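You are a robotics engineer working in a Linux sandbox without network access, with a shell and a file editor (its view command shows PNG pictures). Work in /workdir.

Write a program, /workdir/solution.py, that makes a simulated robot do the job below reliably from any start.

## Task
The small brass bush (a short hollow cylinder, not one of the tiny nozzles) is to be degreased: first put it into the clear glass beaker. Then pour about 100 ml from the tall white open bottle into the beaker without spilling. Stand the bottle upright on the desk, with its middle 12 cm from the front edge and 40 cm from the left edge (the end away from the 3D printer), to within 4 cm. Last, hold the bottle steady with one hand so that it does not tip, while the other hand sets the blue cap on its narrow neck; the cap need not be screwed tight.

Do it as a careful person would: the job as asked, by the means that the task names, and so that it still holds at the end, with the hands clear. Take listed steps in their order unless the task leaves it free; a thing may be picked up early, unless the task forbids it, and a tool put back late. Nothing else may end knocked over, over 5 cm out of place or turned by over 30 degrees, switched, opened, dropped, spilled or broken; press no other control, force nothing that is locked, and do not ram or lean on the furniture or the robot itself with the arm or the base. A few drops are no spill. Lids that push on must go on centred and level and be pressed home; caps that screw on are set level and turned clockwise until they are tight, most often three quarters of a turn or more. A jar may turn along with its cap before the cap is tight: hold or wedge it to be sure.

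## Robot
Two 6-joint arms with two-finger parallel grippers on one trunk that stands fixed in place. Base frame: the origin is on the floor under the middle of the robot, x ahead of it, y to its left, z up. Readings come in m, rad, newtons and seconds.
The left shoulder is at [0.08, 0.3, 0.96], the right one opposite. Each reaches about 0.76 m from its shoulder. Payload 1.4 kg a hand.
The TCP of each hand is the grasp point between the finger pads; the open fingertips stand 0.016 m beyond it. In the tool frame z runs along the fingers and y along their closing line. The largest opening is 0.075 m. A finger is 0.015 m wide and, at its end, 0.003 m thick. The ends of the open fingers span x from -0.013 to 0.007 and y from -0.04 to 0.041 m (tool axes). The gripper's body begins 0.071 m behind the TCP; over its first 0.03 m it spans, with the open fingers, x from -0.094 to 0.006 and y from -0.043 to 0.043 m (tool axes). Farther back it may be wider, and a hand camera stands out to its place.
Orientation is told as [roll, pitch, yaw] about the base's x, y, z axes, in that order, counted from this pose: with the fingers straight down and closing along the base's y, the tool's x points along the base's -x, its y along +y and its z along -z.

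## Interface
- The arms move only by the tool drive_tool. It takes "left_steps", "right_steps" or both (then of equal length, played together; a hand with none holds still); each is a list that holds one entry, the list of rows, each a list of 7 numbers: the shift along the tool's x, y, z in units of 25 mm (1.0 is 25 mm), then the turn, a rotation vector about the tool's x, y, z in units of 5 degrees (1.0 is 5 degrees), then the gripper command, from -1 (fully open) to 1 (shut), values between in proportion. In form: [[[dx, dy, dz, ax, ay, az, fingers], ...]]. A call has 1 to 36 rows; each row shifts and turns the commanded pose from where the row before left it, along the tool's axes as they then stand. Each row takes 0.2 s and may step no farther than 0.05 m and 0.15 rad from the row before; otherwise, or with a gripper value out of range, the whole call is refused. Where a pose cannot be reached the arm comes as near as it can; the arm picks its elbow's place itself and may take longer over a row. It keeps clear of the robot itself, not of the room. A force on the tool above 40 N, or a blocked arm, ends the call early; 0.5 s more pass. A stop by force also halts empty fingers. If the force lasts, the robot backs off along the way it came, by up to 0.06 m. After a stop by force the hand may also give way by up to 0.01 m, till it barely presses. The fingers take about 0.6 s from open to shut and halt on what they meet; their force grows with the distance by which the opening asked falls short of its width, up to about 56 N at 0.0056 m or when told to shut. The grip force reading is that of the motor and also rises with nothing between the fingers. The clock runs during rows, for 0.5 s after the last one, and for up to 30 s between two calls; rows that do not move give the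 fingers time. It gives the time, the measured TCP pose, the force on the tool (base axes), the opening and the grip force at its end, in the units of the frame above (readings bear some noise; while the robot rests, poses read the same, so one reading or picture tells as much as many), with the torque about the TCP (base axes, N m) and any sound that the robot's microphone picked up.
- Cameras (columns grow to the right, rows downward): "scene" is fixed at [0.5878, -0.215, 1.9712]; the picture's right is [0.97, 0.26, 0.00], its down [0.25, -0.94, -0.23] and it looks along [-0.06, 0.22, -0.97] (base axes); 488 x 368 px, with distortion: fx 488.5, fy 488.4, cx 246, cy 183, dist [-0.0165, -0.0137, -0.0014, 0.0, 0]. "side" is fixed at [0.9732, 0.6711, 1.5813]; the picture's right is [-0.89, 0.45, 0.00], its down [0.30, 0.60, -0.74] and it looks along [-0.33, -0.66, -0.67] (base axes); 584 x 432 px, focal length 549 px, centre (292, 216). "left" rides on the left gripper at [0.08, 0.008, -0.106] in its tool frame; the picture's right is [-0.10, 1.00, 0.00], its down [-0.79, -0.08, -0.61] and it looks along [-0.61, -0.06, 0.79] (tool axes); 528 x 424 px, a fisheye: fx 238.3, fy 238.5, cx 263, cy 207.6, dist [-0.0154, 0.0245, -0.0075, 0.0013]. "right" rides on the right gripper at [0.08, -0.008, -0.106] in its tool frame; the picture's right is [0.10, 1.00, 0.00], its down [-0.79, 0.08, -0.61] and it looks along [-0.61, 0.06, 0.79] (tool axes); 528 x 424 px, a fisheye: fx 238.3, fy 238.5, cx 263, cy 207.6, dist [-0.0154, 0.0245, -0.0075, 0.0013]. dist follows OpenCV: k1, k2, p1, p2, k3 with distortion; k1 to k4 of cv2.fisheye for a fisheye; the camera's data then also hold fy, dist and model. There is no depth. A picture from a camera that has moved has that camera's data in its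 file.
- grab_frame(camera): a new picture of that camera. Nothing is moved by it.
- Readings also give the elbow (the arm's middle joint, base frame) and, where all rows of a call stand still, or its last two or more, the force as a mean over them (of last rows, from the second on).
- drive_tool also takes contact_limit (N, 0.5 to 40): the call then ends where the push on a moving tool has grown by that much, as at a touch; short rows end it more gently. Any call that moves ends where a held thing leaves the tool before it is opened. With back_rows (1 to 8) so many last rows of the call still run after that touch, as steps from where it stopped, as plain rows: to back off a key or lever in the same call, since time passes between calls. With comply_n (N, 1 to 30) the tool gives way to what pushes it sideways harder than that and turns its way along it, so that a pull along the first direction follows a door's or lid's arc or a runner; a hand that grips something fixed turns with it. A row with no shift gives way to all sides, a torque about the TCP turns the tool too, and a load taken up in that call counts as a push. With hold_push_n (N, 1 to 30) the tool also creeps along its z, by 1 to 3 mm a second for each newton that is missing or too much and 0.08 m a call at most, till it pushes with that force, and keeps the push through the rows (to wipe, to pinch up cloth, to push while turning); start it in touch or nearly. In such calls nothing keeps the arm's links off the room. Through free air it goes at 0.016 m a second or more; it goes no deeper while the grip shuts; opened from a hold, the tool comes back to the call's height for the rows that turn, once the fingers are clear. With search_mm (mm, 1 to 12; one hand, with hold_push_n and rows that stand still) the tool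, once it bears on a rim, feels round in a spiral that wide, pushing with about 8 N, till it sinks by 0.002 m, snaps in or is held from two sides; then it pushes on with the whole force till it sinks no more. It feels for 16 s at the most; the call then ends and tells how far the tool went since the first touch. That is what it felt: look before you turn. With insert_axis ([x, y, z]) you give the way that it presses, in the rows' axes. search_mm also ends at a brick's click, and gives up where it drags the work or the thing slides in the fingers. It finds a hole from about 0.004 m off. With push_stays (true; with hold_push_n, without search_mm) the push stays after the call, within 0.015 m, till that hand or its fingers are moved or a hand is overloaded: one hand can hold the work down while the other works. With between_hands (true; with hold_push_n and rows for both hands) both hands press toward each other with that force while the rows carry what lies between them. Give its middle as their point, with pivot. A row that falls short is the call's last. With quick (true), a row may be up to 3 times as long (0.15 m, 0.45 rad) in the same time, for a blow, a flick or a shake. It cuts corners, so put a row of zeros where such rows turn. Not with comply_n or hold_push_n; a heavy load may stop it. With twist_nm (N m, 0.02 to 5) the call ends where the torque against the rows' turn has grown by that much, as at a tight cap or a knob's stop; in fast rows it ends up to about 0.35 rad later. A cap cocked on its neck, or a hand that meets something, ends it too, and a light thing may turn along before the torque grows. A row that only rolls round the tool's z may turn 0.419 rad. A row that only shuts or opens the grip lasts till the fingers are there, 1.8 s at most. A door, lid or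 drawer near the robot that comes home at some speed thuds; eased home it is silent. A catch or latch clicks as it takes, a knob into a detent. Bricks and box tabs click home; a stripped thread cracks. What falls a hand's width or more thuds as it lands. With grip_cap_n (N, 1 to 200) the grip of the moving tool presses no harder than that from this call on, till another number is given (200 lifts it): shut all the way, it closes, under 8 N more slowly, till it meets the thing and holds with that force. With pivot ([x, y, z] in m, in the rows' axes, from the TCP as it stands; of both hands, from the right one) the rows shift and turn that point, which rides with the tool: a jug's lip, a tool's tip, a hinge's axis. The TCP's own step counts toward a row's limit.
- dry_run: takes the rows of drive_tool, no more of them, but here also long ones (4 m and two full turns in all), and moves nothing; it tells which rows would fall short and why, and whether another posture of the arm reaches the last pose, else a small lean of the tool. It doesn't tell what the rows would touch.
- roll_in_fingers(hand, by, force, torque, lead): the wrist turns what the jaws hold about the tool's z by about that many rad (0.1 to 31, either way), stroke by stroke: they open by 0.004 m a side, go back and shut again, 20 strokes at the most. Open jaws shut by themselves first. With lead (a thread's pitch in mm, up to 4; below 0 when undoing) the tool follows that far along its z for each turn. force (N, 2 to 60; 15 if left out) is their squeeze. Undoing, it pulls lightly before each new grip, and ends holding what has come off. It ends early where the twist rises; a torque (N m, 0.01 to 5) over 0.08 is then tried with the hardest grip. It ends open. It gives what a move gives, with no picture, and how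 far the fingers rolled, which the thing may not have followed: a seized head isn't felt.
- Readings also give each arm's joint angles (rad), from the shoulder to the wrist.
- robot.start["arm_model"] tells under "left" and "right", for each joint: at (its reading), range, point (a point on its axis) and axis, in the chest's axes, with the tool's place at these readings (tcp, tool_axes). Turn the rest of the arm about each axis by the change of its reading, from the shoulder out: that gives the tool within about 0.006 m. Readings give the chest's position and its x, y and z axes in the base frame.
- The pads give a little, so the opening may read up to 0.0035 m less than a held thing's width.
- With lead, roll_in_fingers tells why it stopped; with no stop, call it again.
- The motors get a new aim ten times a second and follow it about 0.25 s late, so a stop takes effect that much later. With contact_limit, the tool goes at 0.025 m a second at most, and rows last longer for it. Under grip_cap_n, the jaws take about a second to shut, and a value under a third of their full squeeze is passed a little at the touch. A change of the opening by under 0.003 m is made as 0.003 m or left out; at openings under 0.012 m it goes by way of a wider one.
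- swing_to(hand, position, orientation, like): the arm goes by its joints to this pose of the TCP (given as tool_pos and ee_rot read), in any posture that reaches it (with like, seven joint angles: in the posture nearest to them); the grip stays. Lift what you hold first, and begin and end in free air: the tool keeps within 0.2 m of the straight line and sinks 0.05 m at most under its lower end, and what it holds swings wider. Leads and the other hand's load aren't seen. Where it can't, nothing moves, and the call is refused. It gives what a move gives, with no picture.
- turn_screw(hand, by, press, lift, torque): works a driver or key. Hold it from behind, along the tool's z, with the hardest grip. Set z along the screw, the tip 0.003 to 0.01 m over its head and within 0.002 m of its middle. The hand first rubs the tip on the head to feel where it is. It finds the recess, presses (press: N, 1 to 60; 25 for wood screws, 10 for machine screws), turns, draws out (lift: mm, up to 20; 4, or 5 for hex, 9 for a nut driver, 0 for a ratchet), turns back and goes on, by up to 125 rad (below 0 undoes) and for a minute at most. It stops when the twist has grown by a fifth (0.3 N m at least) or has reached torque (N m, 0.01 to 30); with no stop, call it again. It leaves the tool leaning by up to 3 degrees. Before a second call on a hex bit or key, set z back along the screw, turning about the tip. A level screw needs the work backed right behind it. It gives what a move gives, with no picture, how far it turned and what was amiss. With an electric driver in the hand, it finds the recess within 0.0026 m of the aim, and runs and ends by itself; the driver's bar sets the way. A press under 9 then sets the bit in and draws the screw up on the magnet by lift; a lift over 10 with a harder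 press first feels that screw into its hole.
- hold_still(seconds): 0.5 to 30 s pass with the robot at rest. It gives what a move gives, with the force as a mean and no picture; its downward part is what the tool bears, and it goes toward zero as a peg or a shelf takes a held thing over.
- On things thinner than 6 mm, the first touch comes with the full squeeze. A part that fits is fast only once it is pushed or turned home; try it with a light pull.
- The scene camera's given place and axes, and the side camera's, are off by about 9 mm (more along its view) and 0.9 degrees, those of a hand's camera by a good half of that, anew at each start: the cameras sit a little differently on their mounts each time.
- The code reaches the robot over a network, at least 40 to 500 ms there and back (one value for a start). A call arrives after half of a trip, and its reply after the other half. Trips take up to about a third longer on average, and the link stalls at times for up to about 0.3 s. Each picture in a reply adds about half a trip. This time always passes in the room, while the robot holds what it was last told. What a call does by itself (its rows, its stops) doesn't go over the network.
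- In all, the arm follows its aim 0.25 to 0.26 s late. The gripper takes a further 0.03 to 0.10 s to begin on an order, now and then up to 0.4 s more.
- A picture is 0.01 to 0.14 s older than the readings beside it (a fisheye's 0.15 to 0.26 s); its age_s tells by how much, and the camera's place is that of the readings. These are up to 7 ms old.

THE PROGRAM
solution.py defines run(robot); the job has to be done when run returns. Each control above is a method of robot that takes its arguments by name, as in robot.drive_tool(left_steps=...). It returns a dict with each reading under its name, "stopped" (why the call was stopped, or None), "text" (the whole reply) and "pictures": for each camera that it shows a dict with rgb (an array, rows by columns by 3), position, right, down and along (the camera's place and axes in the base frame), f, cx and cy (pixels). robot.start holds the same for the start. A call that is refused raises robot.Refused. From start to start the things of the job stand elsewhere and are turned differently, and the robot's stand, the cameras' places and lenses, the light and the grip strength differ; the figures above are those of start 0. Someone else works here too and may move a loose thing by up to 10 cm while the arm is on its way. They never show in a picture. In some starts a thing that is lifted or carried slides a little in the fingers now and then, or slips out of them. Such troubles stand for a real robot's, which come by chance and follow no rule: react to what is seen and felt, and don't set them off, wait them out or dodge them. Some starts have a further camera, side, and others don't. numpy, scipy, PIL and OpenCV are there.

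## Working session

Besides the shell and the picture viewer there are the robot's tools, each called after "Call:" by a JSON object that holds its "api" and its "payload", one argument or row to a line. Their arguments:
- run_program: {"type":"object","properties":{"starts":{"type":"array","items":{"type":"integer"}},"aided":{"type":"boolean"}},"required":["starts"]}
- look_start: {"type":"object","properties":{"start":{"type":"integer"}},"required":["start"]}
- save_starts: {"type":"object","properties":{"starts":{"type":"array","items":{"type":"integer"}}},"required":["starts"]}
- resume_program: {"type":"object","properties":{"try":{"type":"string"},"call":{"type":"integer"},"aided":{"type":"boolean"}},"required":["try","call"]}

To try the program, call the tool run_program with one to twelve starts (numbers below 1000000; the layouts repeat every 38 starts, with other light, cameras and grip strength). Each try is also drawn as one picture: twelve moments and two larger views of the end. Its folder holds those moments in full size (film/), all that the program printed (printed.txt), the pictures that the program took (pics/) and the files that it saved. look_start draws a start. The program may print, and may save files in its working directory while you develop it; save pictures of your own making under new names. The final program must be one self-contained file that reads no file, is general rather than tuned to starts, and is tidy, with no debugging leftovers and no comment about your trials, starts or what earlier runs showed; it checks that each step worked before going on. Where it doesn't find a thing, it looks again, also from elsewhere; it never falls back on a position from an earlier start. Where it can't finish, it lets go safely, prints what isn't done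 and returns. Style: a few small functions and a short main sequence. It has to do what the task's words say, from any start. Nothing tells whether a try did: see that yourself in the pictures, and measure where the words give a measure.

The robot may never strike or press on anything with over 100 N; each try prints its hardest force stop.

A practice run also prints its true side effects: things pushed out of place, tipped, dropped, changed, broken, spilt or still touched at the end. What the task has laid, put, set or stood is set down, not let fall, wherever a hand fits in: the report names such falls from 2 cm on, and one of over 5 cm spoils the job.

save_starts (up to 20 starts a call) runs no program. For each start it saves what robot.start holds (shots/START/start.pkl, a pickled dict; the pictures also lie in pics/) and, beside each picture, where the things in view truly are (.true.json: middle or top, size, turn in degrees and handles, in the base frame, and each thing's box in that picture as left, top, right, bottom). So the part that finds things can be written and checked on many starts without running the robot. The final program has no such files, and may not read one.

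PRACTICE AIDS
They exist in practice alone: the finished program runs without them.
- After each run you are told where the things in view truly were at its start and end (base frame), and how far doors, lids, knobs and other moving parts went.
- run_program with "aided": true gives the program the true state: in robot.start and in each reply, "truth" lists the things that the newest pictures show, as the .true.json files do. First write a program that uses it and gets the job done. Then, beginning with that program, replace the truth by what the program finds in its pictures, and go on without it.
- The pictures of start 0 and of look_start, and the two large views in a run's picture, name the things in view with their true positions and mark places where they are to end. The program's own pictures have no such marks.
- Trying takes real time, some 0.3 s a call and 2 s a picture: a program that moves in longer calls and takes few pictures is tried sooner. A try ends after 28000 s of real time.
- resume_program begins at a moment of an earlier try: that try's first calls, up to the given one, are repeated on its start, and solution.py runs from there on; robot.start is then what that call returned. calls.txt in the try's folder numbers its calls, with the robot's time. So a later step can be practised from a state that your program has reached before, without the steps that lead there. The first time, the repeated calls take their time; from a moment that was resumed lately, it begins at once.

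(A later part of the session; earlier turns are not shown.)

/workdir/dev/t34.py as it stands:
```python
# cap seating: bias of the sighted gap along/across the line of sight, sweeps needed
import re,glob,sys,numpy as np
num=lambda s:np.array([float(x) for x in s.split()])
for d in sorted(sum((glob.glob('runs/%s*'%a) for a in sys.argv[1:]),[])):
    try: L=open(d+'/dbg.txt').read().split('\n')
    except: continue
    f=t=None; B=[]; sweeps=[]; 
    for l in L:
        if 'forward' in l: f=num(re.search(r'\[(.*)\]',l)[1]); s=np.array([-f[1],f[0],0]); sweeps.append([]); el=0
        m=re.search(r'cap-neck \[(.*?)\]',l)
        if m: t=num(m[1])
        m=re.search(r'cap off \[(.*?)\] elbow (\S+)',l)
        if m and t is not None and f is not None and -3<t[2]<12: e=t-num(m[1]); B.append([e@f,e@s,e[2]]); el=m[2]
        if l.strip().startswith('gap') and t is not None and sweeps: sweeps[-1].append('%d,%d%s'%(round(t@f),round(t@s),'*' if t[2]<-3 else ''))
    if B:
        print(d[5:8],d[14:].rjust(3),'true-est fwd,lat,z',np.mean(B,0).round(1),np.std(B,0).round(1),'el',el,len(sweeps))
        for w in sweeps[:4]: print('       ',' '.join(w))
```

Call:
{"api": "run_program", "payload": {
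  "starts": [138,139,141,142,143,145,146,147,148,150,151,157],
  "aided": true
}}

```text
start 138: the program ran to its end; ended at 435 s after 276 calls; force stops 0; side effects: none; picture: runs/022_start138/film.png
truly, at the start (base frame, m): brass bush middle [0.659, 0.032, 0.758], turned -169.0 degrees; lab beaker middle [0.556, -0.04, 0.797], turned -127.0 degrees; alcohol bottle middle [0.405, -0.159, 0.827], turned 47.0 degrees; black desk top top [0.65, -0.13, 0.75], turned -90.0 degrees; alcohol bottle cap middle [0.42, -0.04, 0.758], turned -90.0 degrees; sticky note middle [0.412, -0.334, 0.754], its own corners [[0.371, -0.3, 0.753], [0.377, -0.375, 0.753], [0.452, -0.369, 0.754], [0.446, -0.294, 0.754]], 100% lying open; sticky note pad middle [0.411, -0.335, 0.751], turned -85.0 degrees; rubber grommet middle [0.48, 0.373, 0.753], turned 0.0 degrees; pennant key tag middle [0.508, 0.158, 0.753], turned -137.0 degrees; spray button middle [0.578, -0.44, 0.858], slid to -0.0 (shut 0.0, open 0.004); pencil middle [0.577, -0.374, 0.754], turned -108.0 degrees; spray bottle middle [0.578, -0.44, 0.798], turned -142.0 degrees; printed test tower middle [0.636, -0.388, 0.871], turned -82.0 degrees; nozzle packet middle [0.618, -0.202, 0.757], turned -140.0 degrees; pennant key tag middle [0.6, 0.137, 0.753], turned -142.0 degrees; spray cap middle [0.406, -0.578, 0.764], turned -90.0 degrees
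truly, at the end (base frame, m): brass bush middle [0.554, -0.041, 0.762], turned -178.0 degrees; lab beaker middle [0.556, -0.04, 0.797], turned -127.0 degrees; alcohol bottle middle [0.468, -0.15, 0.827], turned -3.0 degrees; black desk top top [0.65, -0.13, 0.75], turned -90.0 degrees; alcohol bottle cap middle [0.468, -0.15, 0.903], turned -126.0 degrees; sticky note middle [0.412, -0.334, 0.754], its own corners [[0.371, -0.3, 0.753], [0.377, -0.375, 0.753], [0.452, -0.369, 0.754], [0.446, -0.294, 0.754]], 100% lying open; sticky note pad middle [0.411, -0.335, 0.751], turned -85.0 degrees; rubber grommet middle [0.48, 0.373, 0.753], turned 0.0 degrees; spray button middle [0.578, -0.44, 0.858], slid to -0.0 (shut 0.0, open 0.004); spray cap middle [0.406, -0.578, 0.764], turned -90.0 degrees; taped box flap middle [0.523, 0.587, 0.878], turned to 238.0 degrees (shut 0.0, open 255.0); spray bottle middle [0.578, -0.44, 0.798], turned -142.0 degrees; pennant key tag middle [0.508, 0.158, 0.753], turned -137.0 degrees; printed test tower middle [0.636, -0.388, 0.871], turned -82.0 degrees; pencil middle [0.577, -0.374, 0.754], turned -108.0 degrees; print head lead middle [0.616, -0.559, 1.046]
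truly, parts that move: spray button slides from 0 (shut) to 4 (open) mm: -0 at the start, -0 to -0 on the way, -0 at the end; gantry end stop slides from 0 (shut) to 2 (open) mm: -0 at the start, -0 to -0 on the way, -0 at the end; head end stop slides from 0 (shut) to 2 (open) mm: -0 at the start, -0 to -0 on the way, -0 at the end; taped box flap turns from 0 (shut) to 255 (open) degrees: 238 at the start, 238 to 238 on the way, 238 at the end; right box flap turns from 0 (shut) to 255 (open) degrees: 246 at the start, 246 to 246 on the way, 246 at the end; print head slides from 0 (shut) to 170 (open) mm: 0 at the start, 0 to 0 on the way, 0 at the end
Poured about 101 ml.
The job is done.

start 139: the program ran to its end; ended at 1946 s after 1512 calls; force stops 0; side effects: none; picture: runs/022_start139/film.png
truly, at the start (base frame, m): brass bush middle [0.77, 0.174, 0.758], turned 84.0 degrees; lab beaker middle [0.678, 0.072, 0.797], turned -10.0 degrees; alcohol bottle middle [0.527, -0.076, 0.827], turned -9.0 degrees; black desk top top [0.75, -0.03, 0.75], turned -90.0 degrees; alcohol bottle cap middle [0.52, 0.077, 0.758], turned -90.0 degrees; sticky note middle [0.512, -0.234, 0.754], its own corners [[0.471, -0.2, 0.753], [0.477, -0.275, 0.753], [0.552, -0.269, 0.754], [0.546, -0.194, 0.754]], 100% lying open; sticky note pad middle [0.511, -0.235, 0.751], turned -85.0 degrees; spray cap middle [0.506, -0.478, 0.764], turned -90.0 degrees; pennant key tag middle [0.608, 0.258, 0.753], turned -137.0 degrees; rubber grommet middle [0.58, 0.473, 0.753], turned 0.0 degrees; spray button middle [0.678, -0.34, 0.858], slid to -0.0 (shut 0.0, open 0.004); spray bottle middle [0.678, -0.34, 0.798], turned -142.0 degrees; pencil middle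 [0.677, -0.274, 0.754], turned -108.0 degrees; pennant key tag middle [0.7, 0.237, 0.753], turned -142.0 degrees; printed test tower middle [0.736, -0.288, 0.871], turned -82.0 degrees; head end stop middle [0.705, -0.481, 0.942], slid to -0.0 (shut 0.0, open 0.002)
truly, at the end (base frame, m): brass bush middle [0.68, 0.072, 0.762], turned 89.0 degrees; lab beaker middle [0.678, 0.072, 0.797], turned -10.0 degrees; alcohol bottle middle [0.575, -0.058, 0.827], turned -11.0 degrees; black desk top top [0.75, -0.03, 0.75], turned -90.0 degrees; alcohol bottle cap middle [0.503, 0.052, 0.758], turned 29.0 degrees; sticky note middle [0.512, -0.234, 0.754], its own corners [[0.471, -0.2, 0.753], [0.477, -0.275, 0.753], [0.552, -0.269, 0.754], [0.546, -0.194, 0.754]], 100% lying open; sticky note pad middle [0.511, -0.235, 0.751], turned -85.0 degrees; spray cap middle [0.506, -0.478, 0.764], turned -90.0 degrees; rubber grommet middle [0.58, 0.473, 0.753], turned 0.0 degrees; spray button middle [0.678, -0.34, 0.858], slid to -0.0 (shut 0.0, open 0.004); pennant key tag middle [0.608, 0.258, 0.753], turned -137.0 degrees
truly, parts that move: spray button slides from 0 (shut) to 4 (open) mm: -0 at the start, -0 to -0 on the way, -0 at the end; head end stop slides from 0 (shut) to 2 (open) mm: -0 at the start, -0 to -0 on the way, -0 at the end; print head slides from 0 (shut) to 170 (open) mm: 0 at the start, 0 to 0 on the way, 0 at the end; gantry end stop slides from 0 (shut) to 2 (open) mm: -0 at the start, -0 to -0 on the way, -0 at the end; right box flap turns from 0 (shut) to 255 (open) degrees: 246 at the start, 246 to 246 on the way, 246 at the end; taped box flap turns from 0 (shut) to 255 (open) degrees: 238 at the start, 238 to 238 on the way, 238 at the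 end; printer power switch turns from -12 (shut) to 12 (open) degrees: -12 at the start, -12 to -12 on the way, -12 at the end
Poured about 114 ml.
Setback: the cap is not seen on the bottle.
Setback: the cap does not sink over the neck.
Setback: the cap does not sink over the neck.
Setback: the cap does not sink over the neck.
Setback: the cap does not sink over the neck.
Setback: the cap does not sink over the neck.
Setback: the cap does not sink over the neck.
Setback: the cap does not sink over the neck.
Stopped: the cap does not sink over the neck. Not done: set the cap on the bottle.

start 141: the program ran to its end; ended at 436 s after 288 calls; force stops 0; side effects: none; picture: runs/022_start141/film.png
truly, at the start (base frame, m): brass bush middle [0.701, 0.104, 0.758], turned -8.0 degrees; lab beaker middle [0.52, 0.089, 0.797], turned 152.0 degrees; alcohol bottle middle [0.503, -0.129, 0.827], turned 97.0 degrees; black desk top top [0.65, -0.08, 0.75], turned -90.0 degrees; alcohol bottle cap middle [0.42, -0.055, 0.758], turned -90.0 degrees; sticky note middle [0.412, -0.284, 0.754], its own corners [[0.371, -0.25, 0.753], [0.377, -0.325, 0.753], [0.452, -0.319, 0.754], [0.446, -0.244, 0.754]], 100% lying open; sticky note pad middle [0.411, -0.285, 0.751], turned -85.0 degrees; pennant key tag middle [0.508, 0.208, 0.753], turned -137.0 degrees; spray button middle [0.578, -0.39, 0.858], slid to -0.0 (shut 0.0, open 0.004); rubber grommet middle [0.48, 0.423, 0.753], turned 0.0 degrees; spray bottle middle [0.578, -0.39, 0.798], turned -142.0 degrees; pencil middle [0.577, -0.324, 0.754], turned -108.0 degrees; printed test tower middle [0.636, -0.338, 0.871], turned -82.0 degrees; spray cap middle [0.406, -0.528, 0.764], turned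 -90.0 degrees; pennant key tag middle [0.6, 0.187, 0.753], turned -142.0 degrees; nozzle packet middle [0.618, -0.152, 0.757], turned -140.0 degrees
truly, at the end (base frame, m): brass bush middle [0.512, 0.099, 0.762], turned 39.0 degrees; lab beaker middle [0.52, 0.089, 0.797], turned 152.0 degrees; alcohol bottle middle [0.474, -0.102, 0.827], turned 150.0 degrees; black desk top top [0.65, -0.08, 0.75], turned -90.0 degrees; alcohol bottle cap middle [0.474, -0.102, 0.903], turned -135.0 degrees; sticky note middle [0.412, -0.284, 0.754], its own corners [[0.371, -0.25, 0.753], [0.377, -0.325, 0.753], [0.452, -0.319, 0.754], [0.446, -0.244, 0.754]], 100% lying open; sticky note pad middle [0.411, -0.285, 0.751], turned -85.0 degrees; spray cap middle [0.406, -0.528, 0.764], turned -90.0 degrees; rubber grommet middle [0.48, 0.423, 0.753], turned 0.0 degrees; spray button middle [0.578, -0.39, 0.858], slid to -0.0 (shut 0.0, open 0.004); pennant key tag middle [0.508, 0.208, 0.753], turned -137.0 degrees; print head lead middle [0.616, -0.509, 1.046]; spray bottle middle [0.578, -0.39, 0.798], turned -142.0 degrees; printed test tower middle [0.636, -0.338, 0.871], turned -82.0 degrees; pencil middle [0.577, -0.324, 0.754], turned -108.0 degrees; print head middle [0.588, -0.578, 0.925], slid to 0.0 (shut 0.0, open 0.17)
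truly, parts that move: spray button slides from 0 (shut) to 4 (open) mm: -0 at the start, -0 to -0 on the way, -0 at the end; head end stop slides from 0 (shut) to 2 (open) mm: -0 at the start, -0 to -0 on the way, -0 at the end; gantry end stop slides from 0 (shut) to 2 (open) mm: -0 at the start, -0 to -0 on the way, -0 at the end; print head slides from 0 (shut) to 170 (open) mm: 0 at the start, 0 to 0 on the way, 0 at the end; taped box flap turns from 0 (shut) to 255 (open) degrees: 238 at the start, 238 to 238 on the way, 238 at the end; right box flap turns from 0 (shut) to 255 (open) degrees: 246 at the start, 246 to 246 on the way, 246 at the end; printer power switch turns from -12 (shut) to 12 (open) degrees: -12 at the start, -12 to -12 on the way, -12 at the end; printer gantry slides from 0 (shut) to 200 (open) mm: -0 at the start, -0 to -0 on the way, -0 at the end
Setback: the brass bush is not where it was.
Poured about 107 ml.
The job is done.

start 142: the program ran to its end; ended at 453 s after 285 calls; force stops 0; side effects: none; picture: runs/022_start142/film.png
truly, at the start (base frame, m): brass bush middle [0.655, 0.182, 0.758], turned -68.0 degrees; lab beaker middle [0.611, 0.086, 0.797], turned 8.0 degrees; alcohol bottle middle [0.562, -0.111, 0.827], turned -15.0 degrees; black desk top top [0.7, -0.03, 0.75], turned -90.0 degrees; alcohol bottle cap middle [0.47, 0.002, 0.758], turned -90.0 degrees; sticky note middle [0.462, -0.234, 0.754], its own corners [[0.421, -0.2, 0.753], [0.427, -0.275, 0.753], [0.502, -0.269, 0.754], [0.496, -0.194, 0.754]], 100% lying open; sticky note pad middle [0.461, -0.235, 0.751], turned -85.0 degrees; pennant key tag middle [0.558, 0.258, 0.753], turned -137.0 degrees; spray cap middle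 [0.456, -0.478, 0.764], turned -90.0 degrees; spray button middle [0.628, -0.34, 0.858], slid to -0.0 (shut 0.0, open 0.004); spray bottle middle [0.628, -0.34, 0.798], turned -142.0 degrees; rubber grommet middle [0.53, 0.473, 0.753], turned 0.0 degrees; pencil middle [0.627, -0.274, 0.754], turned -108.0 degrees; printed test tower middle [0.686, -0.288, 0.871], turned -82.0 degrees; pennant key tag middle [0.65, 0.237, 0.753], turned -142.0 degrees; head end stop middle [0.655, -0.481, 0.942], slid to -0.0 (shut 0.0, open 0.002)
truly, at the end (base frame, m): brass bush middle [0.613, 0.085, 0.762], turned -30.0 degrees; lab beaker middle [0.611, 0.086, 0.797], turned 8.0 degrees; alcohol bottle middle [0.523, -0.047, 0.827], turned 2.0 degrees; black desk top top [0.7, -0.03, 0.75], turned -90.0 degrees; alcohol bottle cap middle [0.523, -0.047, 0.903], turned -140.0 degrees; sticky note middle [0.462, -0.234, 0.754], its own corners [[0.421, -0.2, 0.753], [0.427, -0.275, 0.753], [0.502, -0.269, 0.754], [0.496, -0.194, 0.754]], 100% lying open; sticky note pad middle [0.461, -0.235, 0.751], turned -85.0 degrees; spray cap middle [0.456, -0.478, 0.764], turned -90.0 degrees; spray button middle [0.628, -0.34, 0.858], slid to -0.0 (shut 0.0, open 0.004); rubber grommet middle [0.53, 0.473, 0.753], turned 0.0 degrees; pennant key tag middle [0.558, 0.258, 0.753], turned -137.0 degrees; print head lead middle [0.666, -0.459, 1.046]; spray bottle middle [0.628, -0.34, 0.798], turned -142.0 degrees; print head middle [0.638, -0.528, 0.925], slid to 0.0 (shut 0.0, open 0.17)
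truly, parts that move: spray button slides from 0 (shut) to 4 (open) mm: -0 at the start, -0 to -0 on the way, -0 at the end; head end stop slides from 0 (shut) to 2 (open) mm: -0 at the start, -0 to -0 on the way, -0 at the end; print head slides from 0 (shut) to 170 (open) mm: 0 at the start, 0 to 0 on the way, 0 at the end; gantry end stop slides from 0 (shut) to 2 (open) mm: -0 at the start, -0 to -0 on the way, -0 at the end; right box flap turns from 0 (shut) to 255 (open) degrees: 246 at the start, 246 to 246 on the way, 246 at the end; printer power switch turns from -12 (shut) to 12 (open) degrees: -12 at the start, -12 to -12 on the way, -12 at the end
Poured about 110 ml.
The job is done.

start 143: the program ran to its end; ended at 449 s after 268 calls; force stops 0; side effects: none; picture: runs/022_start143/film.png
truly, at the start (base frame, m): brass bush middle [0.617, 0.058, 0.758], turned 170.0 degrees; lab beaker middle [0.523, 0.007, 0.797], turned -109.0 degrees; alcohol bottle middle [0.419, -0.159, 0.827], turned 172.0 degrees; black desk top top [0.65, -0.08, 0.75], turned -90.0 degrees; alcohol bottle cap middle [0.42, -0.063, 0.758], turned -90.0 degrees; sticky note middle [0.412, -0.284, 0.754], its own corners [[0.371, -0.25, 0.753], [0.377, -0.325, 0.753], [0.452, -0.319, 0.754], [0.446, -0.244, 0.754]], 100% lying open; sticky note pad middle [0.411, -0.285, 0.751], turned -85.0 degrees; pennant key tag middle [0.508, 0.208, 0.753], turned -137.0 degrees; rubber grommet middle [0.48, 0.423, 0.753], turned 0.0 degrees; spray button middle [0.578, -0.39, 0.858], slid to -0.0 (shut 0.0, open 0.004); spray bottle middle [0.578, -0.39, 0.798], turned -142.0 degrees; pencil middle [0.577, -0.324, 0.754], turned -108.0 degrees; printed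 test tower middle [0.636, -0.338, 0.871], turned -82.0 degrees; spray cap middle [0.406, -0.528, 0.764], turned -90.0 degrees; pennant key tag middle [0.6, 0.187, 0.753], turned -142.0 degrees; nozzle packet middle [0.618, -0.152, 0.757], turned -140.0 degrees
truly, at the end (base frame, m): brass bush middle [0.525, 0.007, 0.762], turned -170.0 degrees; lab beaker middle [0.523, 0.007, 0.797], turned -109.0 degrees; alcohol bottle middle [0.473, -0.1, 0.827], turned 133.0 degrees; black desk top top [0.65, -0.08, 0.75], turned -90.0 degrees; alcohol bottle cap middle [0.473, -0.1, 0.903], turned -145.0 degrees; sticky note middle [0.412, -0.284, 0.754], its own corners [[0.371, -0.25, 0.753], [0.377, -0.325, 0.753], [0.452, -0.319, 0.754], [0.446, -0.244, 0.754]], 100% lying open; sticky note pad middle [0.411, -0.285, 0.751], turned -85.0 degrees; spray cap middle [0.406, -0.528, 0.764], turned -90.0 degrees; spray button middle [0.578, -0.39, 0.858], slid to -0.0 (shut 0.0, open 0.004); rubber grommet middle [0.48, 0.423, 0.753], turned 0.0 degrees; pennant key tag middle [0.508, 0.208, 0.753], turned -137.0 degrees; print head lead middle [0.616, -0.509, 1.046]; spray bottle middle [0.578, -0.39, 0.798], turned -142.0 degrees; printed test tower middle [0.636, -0.338, 0.871], turned -82.0 degrees; pencil middle [0.577, -0.324, 0.754], turned -108.0 degrees; print head middle [0.588, -0.578, 0.925], slid to 0.0 (shut 0.0, open 0.17)
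truly, parts that move: spray button slides from 0 (shut) to 4 (open) mm: -0 at the start, -0 to -0 on the way, -0 at the end; head end stop slides from 0 (shut) to 2 (open) mm: -0 at the start, -0 to -0 on the way, -0 at the end; print head slides from 0 (shut) to 170 (open) mm: 0 at the start, 0 to 0 on the way, 0 at the end; taped box flap turns from 0 (shut) to 255 (open) degrees: 238 at the start, 238 to 238 on the way, 238 at the end; gantry end stop slides from 0 (shut) to 2 (open) mm: -0 at the start, -0 to -0 on the way, -0 at the end; printer power switch turns from -12 (shut) to 12 (open) degrees: -12 at the start, -12 to -12 on the way, -12 at the end; printer gantry slides from 0 (shut) to 200 (open) mm: -0 at the start, -0 to -0 on the way, -0 at the end; right box flap turns from 0 (shut) to 255 (open) degrees: 246 at the start, 246 to 246 on the way, 246 at the end
Poured about 93 ml.
The job is done.

start 145: the program ran to its end; ended at 471 s after 384 calls; force stops 0; side effects: none; picture: runs/022_start145/film.png
truly, at the start (base frame, m): brass bush middle [0.657, 0.011, 0.758], turned 93.0 degrees; lab beaker middle [0.457, 0.02, 0.797], turned -155.0 degrees; alcohol bottle middle [0.461, -0.231, 0.827], turned 42.0 degrees; black desk top top [0.7, -0.13, 0.75], turned -90.0 degrees; alcohol bottle cap middle [0.47, -0.115, 0.758], turned -90.0 degrees; sticky note middle [0.462, -0.334, 0.754], its own corners [[0.421, -0.3, 0.753], [0.427, -0.375, 0.753], [0.502, -0.369, 0.754], [0.496, -0.294, 0.754]], 100% lying open; sticky note pad middle [0.461, -0.335, 0.751], turned -85.0 degrees; rubber grommet middle [0.53, 0.373, 0.753], turned 0.0 degrees; pennant key tag middle [0.558, 0.158, 0.753], turned -137.0 degrees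; spray button middle [0.628, -0.44, 0.858], slid to -0.0 (shut 0.0, open 0.004); pencil middle [0.627, -0.374, 0.754], turned -108.0 degrees; spray bottle middle [0.628, -0.44, 0.798], turned -142.0 degrees; printed test tower middle [0.686, -0.388, 0.871], turned -82.0 degrees; spray cap middle [0.456, -0.578, 0.764], turned -90.0 degrees; nozzle packet middle [0.668, -0.202, 0.757], turned -140.0 degrees; pennant key tag middle [0.65, 0.137, 0.753], turned -142.0 degrees
truly, at the end (base frame, m): brass bush middle [0.465, 0.001, 0.762], turned 17.0 degrees; lab beaker middle [0.457, 0.02, 0.797], turned -156.0 degrees; alcohol bottle middle [0.525, -0.149, 0.827], turned 93.0 degrees; black desk top top [0.7, -0.13, 0.75], turned -90.0 degrees; alcohol bottle cap middle [0.525, -0.149, 0.903], turned -114.0 degrees; sticky note middle [0.462, -0.334, 0.754], its own corners [[0.421, -0.3, 0.753], [0.427, -0.375, 0.753], [0.502, -0.369, 0.754], [0.496, -0.294, 0.754]], 100% lying open; sticky note pad middle [0.461, -0.335, 0.751], turned -85.0 degrees; rubber grommet middle [0.53, 0.373, 0.753], turned 0.0 degrees; spray cap middle [0.456, -0.578, 0.764], turned -90.0 degrees; spray button middle [0.628, -0.44, 0.858], slid to -0.0 (shut 0.0, open 0.004); taped box flap middle [0.573, 0.587, 0.878], turned to 238.0 degrees (shut 0.0, open 255.0); pennant key tag middle [0.558, 0.158, 0.753], turned -137.0 degrees; spray bottle middle [0.628, -0.44, 0.798], turned -142.0 degrees
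truly, parts that move: spray button slides from 0 (shut) to 4 (open) mm: -0 at the start, -0 to -0 on the way, -0 at the end; head end stop slides from 0 (shut) to 2 (open) mm: -0 at the start, -0 to -0 on the way, -0 at the end; gantry end stop slides from 0 (shut) to 2 (open) mm: -0 at the start, -0 to -0 on the way, -0 at the end; taped box flap turns from 0 (shut) to 255 (open) degrees: 238 at the start, 238 to 238 on the way, 238 at the end; right box flap turns from 0 (shut) to 255 (open) degrees: 246 at the start, 246 to 246 on the way, 246 at the end; printer power switch turns from -12 (shut) to 12 (open) degrees: -12 at the start, -12 to -12 on the way, -12 at the end; print head slides from 0 (shut) to 170 (open) mm: 0 at the start, 0 to 0 on the way, 0 at the end
Poured about 91 ml.
The job is done.

start 146: the program ran to its end; ended at 407 s after 283 calls; force stops 0; side effects: none; picture: runs/022_start146/film.png
truly, at the start (base frame, m): brass bush middle [0.737, 0.118, 0.758], turned 102.0 degrees; lab beaker middle [0.646, -0.043, 0.797], turned 74.0 degrees; alcohol bottle middle [0.544, -0.253, 0.827], turned 171.0 degrees; black desk top top [0.7, -0.08, 0.75], turned -90.0 degrees; alcohol bottle cap middle [0.557, -0.02, 0.758], turned -90.0 degrees; sticky note middle [0.462, -0.284, 0.754], its own corners [[0.421, -0.25, 0.753], [0.427, -0.325, 0.753], [0.502, -0.319, 0.754], [0.496, -0.244, 0.754]], 100% lying open; sticky note pad middle [0.461, -0.285, 0.751], turned -85.0 degrees; rubber grommet middle [0.53, 0.423, 0.753], turned 0.0 degrees; pennant key tag middle [0.558, 0.208, 0.753], turned -137.0 degrees; spray button middle [0.628, -0.39, 0.858], slid to -0.0 (shut 0.0, open 0.004); spray cap middle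 [0.456, -0.528, 0.764], turned -90.0 degrees; spray bottle middle [0.628, -0.39, 0.798], turned -142.0 degrees; pencil middle [0.627, -0.324, 0.754], turned -108.0 degrees; printed test tower middle [0.686, -0.338, 0.871], turned -82.0 degrees; pennant key tag middle [0.65, 0.187, 0.753], turned -142.0 degrees; nozzle packet middle [0.668, -0.152, 0.757], turned -140.0 degrees
truly, at the end (base frame, m): brass bush middle [0.65, -0.045, 0.762], turned 89.0 degrees; lab beaker middle [0.646, -0.043, 0.797], turned 74.0 degrees; alcohol bottle middle [0.522, -0.097, 0.827], turned -127.0 degrees; black desk top top [0.7, -0.08, 0.75], turned -90.0 degrees; alcohol bottle cap middle [0.522, -0.097, 0.903], turned -138.0 degrees; sticky note middle [0.462, -0.284, 0.754], its own corners [[0.421, -0.25, 0.753], [0.427, -0.325, 0.753], [0.502, -0.319, 0.754], [0.496, -0.244, 0.754]], 100% lying open; sticky note pad middle [0.461, -0.285, 0.751], turned -85.0 degrees; spray cap middle [0.456, -0.528, 0.764], turned -90.0 degrees; rubber grommet middle [0.53, 0.423, 0.753], turned 0.0 degrees; spray button middle [0.628, -0.39, 0.858], slid to -0.0 (shut 0.0, open 0.004); pennant key tag middle [0.558, 0.208, 0.753], turned -137.0 degrees; spray bottle middle [0.628, -0.39, 0.798], turned -142.0 degrees; print head lead middle [0.666, -0.509, 1.046]; printed test tower middle [0.686, -0.338, 0.871], turned -82.0 degrees
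truly, parts that move: spray button slides from 0 (shut) to 4 (open) mm: -0 at the start, -0 to -0 on the way, -0 at the end; head end stop slides from 0 (shut) to 2 (open) mm: -0 at the start, -0 to -0 on the way, -0 at the end; gantry end stop slides from 0 (shut) to 2 (open) mm: -0 at the start, -0 to -0 on the way, -0 at the end; print head slides from 0 (shut) to 170 (open) mm: 0 at the start, 0 to 0 on the way, 0 at the end; right box flap turns from 0 (shut) to 255 (open) degrees: 246 at the start, 246 to 246 on the way, 246 at the end; printer power switch turns from -12 (shut) to 12 (open) degrees: -12 at the start, -12 to -12 on the way, -12 at the end; printer gantry slides from 0 (shut) to 200 (open) mm: -0 at the start, -0 to -0 on the way, -0 at the end
Poured about 111 ml.
The job is done.

start 147: the program ran to its end; ended at 456 s after 343 calls; force stops 0; side effects: none; picture: runs/022_start147/film.png
truly, at the start (base frame, m): brass bush middle [0.74, 0.134, 0.758], turned -19.0 degrees; lab beaker middle [0.632, 0.045, 0.797], turned -15.0 degrees; alcohol bottle middle [0.56, -0.186, 0.827], turned -139.0 degrees; black desk top top [0.7, -0.08, 0.75], turned -90.0 degrees; alcohol bottle cap middle [0.532, -0.02, 0.758], turned -90.0 degrees; sticky note middle [0.462, -0.284, 0.754], its own corners [[0.421, -0.25, 0.753], [0.427, -0.325, 0.753], [0.502, -0.319, 0.754], [0.496, -0.244, 0.754]], 100% lying open; sticky note pad middle [0.461, -0.285, 0.751], turned -85.0 degrees; rubber grommet middle [0.53, 0.423, 0.753], turned 0.0 degrees; pennant key tag middle [0.558, 0.208, 0.753], turned -137.0 degrees; spray button middle [0.628, -0.39, 0.858], slid to -0.0 (shut 0.0, open 0.004); spray cap middle [0.456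, -0.528, 0.764], turned -90.0 degrees; spray bottle middle [0.628, -0.39, 0.798], turned -142.0 degrees; pencil middle [0.627, -0.324, 0.754], turned -108.0 degrees; printed test tower middle [0.686, -0.338, 0.871], turned -82.0 degrees; pennant key tag middle [0.65, 0.187, 0.753], turned -142.0 degrees; nozzle packet middle [0.668, -0.152, 0.757], turned -140.0 degrees
truly, at the end (base frame, m): brass bush middle [0.628, 0.044, 0.762], turned -23.0 degrees; lab beaker middle [0.632, 0.045, 0.797], turned -15.0 degrees; alcohol bottle middle [0.522, -0.097, 0.827], turned -130.0 degrees; black desk top top [0.7, -0.08, 0.75], turned -90.0 degrees; alcohol bottle cap middle [0.522, -0.097, 0.903], turned -138.0 degrees; sticky note middle [0.462, -0.284, 0.754], its own corners [[0.421, -0.25, 0.753], [0.427, -0.325, 0.753], [0.502, -0.319, 0.754], [0.496, -0.244, 0.754]], 100% lying open; sticky note pad middle [0.461, -0.285, 0.751], turned -85.0 degrees; spray cap middle [0.456, -0.528, 0.764], turned -90.0 degrees; rubber grommet middle [0.53, 0.423, 0.753], turned 0.0 degrees; spray button middle [0.628, -0.39, 0.858], slid to -0.0 (shut 0.0, open 0.004); pennant key tag middle [0.558, 0.208, 0.753], turned -137.0 degrees; spray bottle middle [0.628, -0.39, 0.798], turned -142.0 degrees; print head lead middle [0.666, -0.509, 1.046]
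truly, parts that move: spray button slides from 0 (shut) to 4 (open) mm: -0 at the start, -0 to -0 on the way, -0 at the end; head end stop slides from 0 (shut) to 2 (open) mm: -0 at the start, -0 to -0 on the way, -0 at the end; gantry end stop slides from 0 (shut) to 2 (open) mm: -0 at the start, -0 to -0 on the way, -0 at the end; print head slides from 0 (shut) to 170 (open) mm: 0 at the start, 0 to 0 on the way, 0 at the end; right box flap turns from 0 (shut) to 255 (open) degrees: 246 at the start, 246 to 246 on the way, 246 at the end; printer power switch turns from -12 (shut) to 12 (open) degrees: -12 at the start, -12 to -12 on the way, -12 at the end; printer gantry slides from 0 (shut) to 200 (open) mm: -0 at the start, -0 to -0 on the way, -0 at the end
Poured about 105 ml.
The job is done.

start 148: the program ran to its end; ended at 448 s after 288 calls; force stops 0; side effects: none; picture: runs/022_start148/film.png
truly, at the start (base frame, m): brass bush middle [0.751, 0.127, 0.758], turned -22.0 degrees; lab beaker middle [0.574, 0.01, 0.797], turned 8.0 degrees; alcohol bottle middle [0.398, -0.083, 0.827], turned 145.0 degrees; black desk top top [0.65, -0.08, 0.75], turned -90.0 degrees; alcohol bottle cap middle [0.489, -0.02, 0.758], turned -90.0 degrees; sticky note middle [0.412, -0.284, 0.754], its own corners [[0.371, -0.25, 0.753], [0.377, -0.325, 0.753], [0.452, -0.319, 0.754], [0.446, -0.244, 0.754]], 100% lying open; sticky note pad middle [0.411, -0.285, 0.751], turned -85.0 degrees; pennant key tag middle [0.508, 0.208, 0.753], turned -137.0 degrees; rubber grommet middle [0.48, 0.423, 0.753], turned 0.0 degrees; spray button middle [0.578, -0.39, 0.858], slid to -0.0 (shut 0.0, open 0.004); spray bottle middle [0.578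, -0.39, 0.798], turned -142.0 degrees; pencil middle [0.577, -0.324, 0.754], turned -108.0 degrees; printed test tower middle [0.636, -0.338, 0.871], turned -82.0 degrees; spray cap middle [0.406, -0.528, 0.764], turned -90.0 degrees; pennant key tag middle [0.6, 0.187, 0.753], turned -142.0 degrees; nozzle packet middle [0.618, -0.152, 0.757], turned -140.0 degrees
truly, at the end (base frame, m): brass bush middle [0.556, 0.018, 0.762], turned -20.0 degrees; lab beaker middle [0.574, 0.01, 0.797], turned 8.0 degrees; alcohol bottle middle [0.471, -0.1, 0.827], turned 112.0 degrees; black desk top top [0.65, -0.08, 0.75], turned -90.0 degrees; alcohol bottle cap middle [0.471, -0.1, 0.903], turned -180.0 degrees; sticky note middle [0.412, -0.284, 0.754], its own corners [[0.371, -0.25, 0.753], [0.377, -0.325, 0.753], [0.452, -0.319, 0.754], [0.446, -0.244, 0.754]], 100% lying open; sticky note pad middle [0.411, -0.285, 0.751], turned -85.0 degrees; spray cap middle [0.406, -0.528, 0.764], turned -90.0 degrees; spray button middle [0.578, -0.39, 0.858], slid to -0.0 (shut 0.0, open 0.004); rubber grommet middle [0.48, 0.423, 0.753], turned 0.0 degrees; pennant key tag middle [0.508, 0.208, 0.753], turned -137.0 degrees; print head lead middle [0.616, -0.509, 1.046]; spray bottle middle [0.578, -0.39, 0.798], turned -142.0 degrees; printed test tower middle [0.636, -0.338, 0.871], turned -82.0 degrees; pencil middle [0.577, -0.324, 0.754], turned -108.0 degrees; print head middle [0.588, -0.578, 0.925], slid to 0.0 (shut 0.0, open 0.17)
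truly, parts that move: spray button slides from 0 (shut) to 4 (open) mm: -0 at the start, -0 to -0 on the way, -0 at the end; head end stop slides from 0 (shut) to 2 (open) mm: -0 at the start, -0 to -0 on the way, -0 at the end; gantry end stop slides from 0 (shut) to 2 (open) mm: -0 at the start, -0 to -0 on the way, -0 at the end; print head slides from 0 (shut) to 170 (open) mm: 0 at the start, 0 to 0 on the way, 0 at the end; taped box flap turns from 0 (shut) to 255 (open) degrees: 238 at the start, 238 to 238 on the way, 238 at the end; right box flap turns from 0 (shut) to 255 (open) degrees: 246 at the start, 246 to 246 on the way, 246 at the end; printer power switch turns from -12 (shut) to 12 (open) degrees: -12 at the start, -12 to -12 on the way, -12 at the end
Poured about 109 ml.
The job is done.

start 150: the program ran to its end; ended at 443 s after 307 calls; force stops 0; side effects: none; picture: runs/022_start150/film.png
truly, at the start (base frame, m): brass bush middle [0.606, 0.095, 0.758], turned 158.0 degrees; lab beaker middle [0.493, -0.037, 0.797], turned -111.0 degrees; alcohol bottle middle [0.267, -0.153, 0.827], turned 87.0 degrees; black desk top top [0.5, -0.08, 0.75], turned -90.0 degrees; alcohol bottle cap middle [0.376, -0.02, 0.758], turned -90.0 degrees; sticky note middle [0.262, -0.284, 0.754], its own corners [[0.221, -0.25, 0.753], [0.227, -0.325, 0.753], [0.302, -0.319, 0.754], [0.296, -0.244, 0.754]], 100% lying open; sticky note pad middle [0.261, -0.285, 0.751], turned -85.0 degrees; spray button middle [0.428, -0.39, 0.858], slid to -0.0 (shut 0.0, open 0.004); pennant key tag middle [0.358, 0.208, 0.753], turned -137.0 degrees; spray bottle middle [0.428, -0.39, 0.798], turned -142.0 degrees; pencil middle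 [0.427, -0.324, 0.754], turned -108.0 degrees; pennant key tag middle [0.45, 0.187, 0.753], turned -142.0 degrees; printed test tower middle [0.486, -0.338, 0.871], turned -82.0 degrees; rubber grommet middle [0.33, 0.423, 0.753], turned 0.0 degrees; right box flap middle [0.548, 0.473, 0.862], turned to 246.0 degrees (shut 0.0, open 255.0); brass nozzle middle [0.466, -0.172, 0.757], turned -115.0 degrees
truly, at the end (base frame, m): brass bush middle [0.495, -0.059, 0.762], turned 115.0 degrees; lab beaker middle [0.492, -0.037, 0.797], turned -111.0 degrees; alcohol bottle middle [0.322, -0.101, 0.827], turned 105.0 degrees; black desk top top [0.5, -0.08, 0.75], turned -90.0 degrees; alcohol bottle cap middle [0.322, -0.101, 0.903], turned -36.0 degrees; spray button middle [0.428, -0.39, 0.858], slid to -0.0 (shut 0.0, open 0.004); print head lead middle [0.466, -0.509, 1.046]; printed test tower middle [0.486, -0.338, 0.871], turned -82.0 degrees; sticky note middle [0.262, -0.284, 0.754], its own corners [[0.221, -0.25, 0.753], [0.227, -0.325, 0.753], [0.302, -0.319, 0.754], [0.296, -0.244, 0.754]], 100% lying open; sticky note pad middle [0.261, -0.285, 0.751], turned -85.0 degrees; spray bottle middle [0.428, -0.39, 0.798], turned -142.0 degrees; rubber grommet middle [0.33, 0.423, 0.753], turned 0.0 degrees; pennant key tag middle [0.358, 0.208, 0.753], turned -137.0 degrees; print head middle [0.438, -0.578, 0.925], slid to 0.0 (shut 0.0, open 0.17); pencil middle [0.427, -0.324, 0.754], turned -108.0 degrees; spray cap middle [0.256, -0.528, 0.764], turned -90.0 degrees
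truly, parts that move: spray button slides from 0 (shut) to 4 (open) mm: -0 at the start, -0 to -0 on the way, -0 at the end; right box flap turns from 0 (shut) to 255 (open) degrees: 246 at the start, 246 to 246 on the way, 246 at the end; head end stop slides from 0 (shut) to 2 (open) mm: -0 at the start, -0 to -0 on the way, -0 at the end; print head slides from 0 (shut) to 170 (open) mm: 0 at the start, 0 to 0 on the way, 0 at the end; gantry end stop slides from 0 (shut) to 2 (open) mm: -0 at the start, -0 to -0 on the way, -0 at the end; taped box flap turns from 0 (shut) to 255 (open) degrees: 238 at the start, 238 to 238 on the way, 238 at the end; printer gantry slides from 0 (shut) to 200 (open) mm: -0 at the start, -0 to -0 on the way, -0 at the end; printer power switch turns from -12 (shut) to 12 (open) degrees: -12 at the start, -12 to -12 on the way, -12 at the end
Setback: the brass bush is not reached.
Setback: the brass bush is not where it was.
Poured about 99 ml.
The job is done.

start 151: the program ran to its end; ended at 493 s after 369 calls; force stops 0; side effects: none; picture: runs/022_start151/film.png
truly, at the start (base frame, m): brass bush middle [0.718, 0.052, 0.758], turned -14.0 degrees; lab beaker middle [0.448, 0.073, 0.797], turned 142.0 degrees; alcohol bottle middle [0.428, -0.151, 0.827], turned 16.0 degrees; black desk top top [0.65, -0.03, 0.75], turned -90.0 degrees; alcohol bottle cap middle [0.42, -0.033, 0.758], turned -90.0 degrees; sticky note middle [0.412, -0.234, 0.754], its own corners [[0.371, -0.2, 0.753], [0.377, -0.275, 0.753], [0.452, -0.269, 0.754], [0.446, -0.194, 0.754]], 100% lying open; sticky note pad middle [0.411, -0.235, 0.751], turned -85.0 degrees; pennant key tag middle [0.508, 0.258,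 0.753], turned -137.0 degrees; spray button middle [0.578, -0.34, 0.858], slid to -0.0 (shut 0.0, open 0.004); spray bottle middle [0.578, -0.34, 0.798], turned -142.0 degrees; spray cap middle [0.406, -0.478, 0.764], turned -90.0 degrees; pencil middle [0.577, -0.274, 0.754], turned -108.0 degrees; rubber grommet middle [0.48, 0.473, 0.753], turned 0.0 degrees; printed test tower middle [0.636, -0.288, 0.871], turned -82.0 degrees; pennant key tag middle [0.6, 0.237, 0.753], turned -142.0 degrees; head end stop middle [0.605, -0.481, 0.942], slid to -0.0 (shut 0.0, open 0.002)
truly, at the end (base frame, m): brass bush middle [0.452, 0.093, 0.762], turned 164.0 degrees; lab beaker middle [0.447, 0.073, 0.797], turned 142.0 degrees; alcohol bottle middle [0.47, -0.049, 0.827], turned -3.0 degrees; black desk top top [0.65, -0.03, 0.75], turned -90.0 degrees; alcohol bottle cap middle [0.47, -0.049, 0.903], turned 157.0 degrees; sticky note middle [0.412, -0.234, 0.754], its own corners [[0.371, -0.2, 0.753], [0.377, -0.275, 0.753], [0.452, -0.269, 0.754], [0.446, -0.194, 0.754]], 100% lying open; sticky note pad middle [0.411, -0.235, 0.751], turned -85.0 degrees; spray cap middle [0.406, -0.478, 0.764], turned -90.0 degrees; spray button middle [0.578, -0.34, 0.858], slid to -0.0 (shut 0.0, open 0.004); print head lead middle [0.616, -0.459, 1.046]; pennant key tag middle [0.508, 0.258, 0.753], turned -137.0 degrees; rubber grommet middle [0.48, 0.473, 0.753], turned 0.0 degrees; spray bottle middle [0.578, -0.34, 0.798], turned -142.0 degrees; print head middle [0.588, -0.528, 0.925], slid to 0.0 (shut 0.0, open 0.17); printed test tower middle [0.636, -0.288, 0.871], turned -82.0 degrees; pencil middle [0.577, -0.274, 0.754], turned -108.0 degrees
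truly, parts that move: spray button slides from 0 (shut) to 4 (open) mm: -0 at the start, -0 to -0 on the way, -0 at the end; head end stop slides from 0 (shut) to 2 (open) mm: -0 at the start, -0 to -0 on the way, -0 at the end; gantry end stop slides from 0 (shut) to 2 (open) mm: -0 at the start, -0 to -0 on the way, -0 at the end; print head slides from 0 (shut) to 170 (open) mm: 0 at the start, 0 to 0 on the way, 0 at the end; printer power switch turns from -12 (shut) to 12 (open) degrees: -12 at the start, -12 to -12 on the way, -12 at the end; right box flap turns from 0 (shut) to 255 (open) degrees: 246 at the start, 246 to 246 on the way, 246 at the end
Setback: the brass bush is not reached.
Setback: the brass bush is not where it was.
Poured about 95 ml.
The job is done.

start 157: the program ran to its end; ended at 503 s after 278 calls; force stops 0; side effects: none; picture: runs/022_start157/film.png
truly, at the start (base frame, m): brass bush middle [0.657, -0.061, 0.758], turned -52.0 degrees; lab beaker middle [0.594, 0.023, 0.797], turned 162.0 degrees; alcohol bottle middle [0.548, -0.1, 0.827], turned 50.0 degrees; black desk top top [0.7, -0.08, 0.75], turned -90.0 degrees; alcohol bottle cap middle [0.47, -0.054, 0.758], turned -90.0 degrees; sticky note middle [0.462, -0.284, 0.754], its own corners [[0.421, -0.25, 0.753], [0.427, -0.325, 0.753], [0.502, -0.319, 0.754], [0.496, -0.244, 0.754]], 100% lying open; sticky note pad middle [0.461, -0.285, 0.751], turned -85.0 degrees; rubber grommet middle [0.53, 0.423, 0.753], turned 0.0 degrees; pennant key tag middle [0.558, 0.208, 0.753], turned -137.0 degrees; spray button middle [0.628, -0.39, 0.858], slid to -0.0 (shut 0.0, open 0.004); spray cap middle [0.456, -0.528, 0.764], turned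 -90.0 degrees; spray bottle middle [0.628, -0.39, 0.798], turned -142.0 degrees; pencil middle [0.627, -0.324, 0.754], turned -108.0 degrees; printed test tower middle [0.686, -0.338, 0.871], turned -82.0 degrees; pennant key tag middle [0.65, 0.187, 0.753], turned -142.0 degrees; nozzle packet middle [0.668, -0.152, 0.757], turned -140.0 degrees
truly, at the end (base frame, m): brass bush middle [0.6, 0.029, 0.762], turned -39.0 degrees; lab beaker middle [0.593, 0.023, 0.797], turned 162.0 degrees; alcohol bottle middle [0.523, -0.095, 0.827], turned 39.0 degrees; black desk top top [0.7, -0.08, 0.75], turned -90.0 degrees; alcohol bottle cap middle [0.523, -0.095, 0.903], turned -126.0 degrees; sticky note middle [0.462, -0.284, 0.754], its own corners [[0.421, -0.25, 0.753], [0.427, -0.325, 0.753], [0.502, -0.319, 0.754], [0.496, -0.244, 0.754]], 100% lying open; sticky note pad middle [0.461, -0.285, 0.751], turned -85.0 degrees; spray cap middle [0.456, -0.528, 0.764], turned -90.0 degrees; rubber grommet middle [0.53, 0.423, 0.753], turned 0.0 degrees; spray button middle [0.628, -0.39, 0.858], slid to -0.0 (shut 0.0, open 0.004); pennant key tag middle [0.558, 0.208, 0.753], turned -137.0 degrees; spray bottle middle [0.628, -0.39, 0.798], turned -142.0 degrees; print head lead middle [0.666, -0.509, 1.046]
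truly, parts that move: spray button slides from 0 (shut) to 4 (open) mm: -0 at the start, -0 to -0 on the way, -0 at the end; head end stop slides from 0 (shut) to 2 (open) mm: -0 at the start, -0 to -0 on the way, -0 at the end; gantry end stop slides from 0 (shut) to 2 (open) mm: -0 at the start, -0 to -0 on the way, -0 at the end; print head slides from 0 (shut) to 170 (open) mm: 0 at the start, 0 to 0 on the way, 0 at the end; right box flap turns from 0 (shut) to 255 (open) degrees: 246 at the start, 246 to 246 on the way, 246 at the end; printer power switch turns from -12 (shut) to 12 (open) degrees: -12 at the start, -12 to -12 on the way, -12 at the end
Poured about 114 ml.
The job is done.
```

```bash
cd /workdir; python3 dev/t34.py 022 | cut -c1-150; grep -h "TRUE MOVE" runs/022*/dbg.txt /dev/null | head; grep -c "TRUE MOVE" runs/022*/dbg.txt | grep -v ":0"; cat v/f0.txt | cut -c1-250
```

```text
022 138 true-est fwd,lat,z [-2.1 -1.3  0.2] [0.5 0.2 0.4] el 53.0 1
        -2,-1 -2,-1 -2,0* -2,0* -2,0* -2,0* -2,1*
022 139 true-est fwd,lat,z [-1.9 -0.3 -0.5] [2.3 0.6 1.7] el 48.0 23
        -6,-1 -6,1 -6,1 -6,0 -4,1 -3,-1 -2,-1 -1,0 -1,0 -1,0
        -10,0 -11,1 -11,1 -11,1 -10,1 -10,0
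        -4,1 -4,1 -4,0 -4,0 -4,0 -4,0 -4,-1 -2,-1 -1,-2 0,-2
        -8,-1 -8,-2 -7,0 -8,-1 -8,-1 -8,-1 -8,-1 -7,-1 -5,-1 -5,-1
022 141 true-est fwd,lat,z [-3.4  0.4  3. ] [0.3 0.5 0.2] el 63.0 1
        -4,0 -4,0 -4,0 -3,0 -2,0* -1,0*
022 142 true-est fwd,lat,z [ 0.7  0.  -1.3] [0. 0. 0.] el 50.0 1
        0,0* 0,0* 0,1* 1,0* 1,0*
022 143 true-est fwd,lat,z [-1.6 -0.3  0.2] [0. 0. 0.] el 49.0 1
        -1,0* -1,0* -1,0* -1,0*
022 145 true-est fwd,lat,z [-3.  -0.8 -0.1] [0.4 0.8 0.7] el 54.0 3
        -2,1 -3,1 -2,1 -3,1 -3,1 -2,2 1,3 3,0 3,0 4,0
        -9,-2 -8,-2 -8,-2 -8,-2 -8,-1 -6,0 -6,1 -5,0 -3,-1 -3,-1
        -7,-1 -6,0 -5,0 -4,0 -4,0 -4,0 -3,0 -1,-1* -2,-2* -2,-2* -1,1* -1,1*
022 146 true-est fwd,lat,z [-3.1 -0.8  0. ] [0.2 0.1 0.3] el 49.0 1
        -2,0 -2,0* -2,0* 0,-1* 0,-1*
022 147 true-est fwd,lat,z [-2.6 -0.3  0.4] [0.4 0.6 0.4] el 36.0 2
        -1,0 -1,0 -2,0 -2,0 -4,1 -3,2 0,4 2,3 4,-3 4,-3
        -8,2 -8,0 -9,-1 -8,-1 -6,0 -5,-2 -4,-1 -4,-1 -1,0* 0,0* 0,1* 0,1*
022 148 true-est fwd,lat,z [-1.6 -0.9  0.2] [0. 0. 0.] el 46.0 1
        -2,-1* -2,-1* -2,-1* 0,-1* 0,-1*
022 150 true-est fwd,lat,z [-3.   0.1  1.8] [0.3 0.2 0.4] el 119.0 1
        -4,-1 -3,-1 -3,-1 -2,-1 -1,1* -1,1* -1,0* -1,0*
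022 151 true-est fwd,lat,z [-1.4 -2.5 -0.2] [0.4 0.4 0.4] el 61.0 2
        -2,-3 -2,-2 -1,-1 -1,-1 -1,-2 2,-4 2,-2 3,-2 5,-3 6,-3
        -8,-2 -6,-1 -6,-1 -7,-2 -8,-3 -7,-3 -6,-3 -1,-2* 0,-2* 0,-1* -1,0* -1,0*
022 157 true-est fwd,lat,z [-4.1 -0.7  3.3] [0.1 0.4 0.2] el 66.0 1
        -4,-2 -4,-1 -4,-1 -3,-2* -3,-1* -3,-1*
  TRUE MOVE brass bush [-67 50 0] [0.634 0.154 0.758] 0
  TRUE MOVE brass bush [21 -49 0] [0.627 0.046 0.758] 0
  TRUE MOVE brass bush [-69 21 0] [0.649 0.073 0.758] 0
runs/022_start141/dbg.txt:1
runs/022_start150/dbg.txt:1
runs/022_start151/dbg.txt:1
8 slip:bottle:8 move:beaker:4 move:bottle:1 | setbacks 4  bush in True ml 98 goal off 8 seated True held [None, None] 
30 move:beaker:1 | setbacks 0  bush in True ml 91 goal off 6 seated True held [None, None] 
28 slip:cap:7 slide:bush:1 | Stopped: the cap is not found. Not done: set the cap on the bottle. setbacks 1  bush in True ml 98 goal off 3 seated True held [None, None] 
0 slip:bottle:44 slip:bottle:47 slip:cap:15 | Stopped: the cap is not found. Not done: set the cap on the bottle. setbacks 2  bush in True ml 97 goal off 5 seated True held [None, None] 
28 slip:bottle:15 slip:bottle:19 | setbacks 3  bush in True ml 93 goal off 14 seated True held [None, None] 
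0 slip:bush:10 slip:cap:22 | Stopped: the cap is not found. Not done: set the cap on the bottle. setbacks 3  bush in True ml 92 goal off 5 seated True held [None, None] 
32 slip:bottle:19 move:beaker:1 | Stopped: the bottle cannot be handled where things stand. Not done: po setbacks 2  bush in True ml 0 goal off 219 seated False held [None, None] 
30 move:beaker:2 | setbacks 0  bush in True ml 91 goal off 6 seated True held [None, None] 
22 slide:bush:15 slip:bush:17 move:cap:4 | setbacks 0  bush in True ml 95 goal off 8 seated True held [None, None] 
0 slip:bottle:46 move:bottle:2 | setbacks 1  bush in True ml 97 goal off 4 seated True held [None, None] 
32 slip:bush:18 | setbacks 0  bush in True ml 93 goal off 4 seated True held [None, None] 
34 move:cap:3 | setbacks 0  bush in True ml 91 goal off 5 seated True held [None, None] 
```

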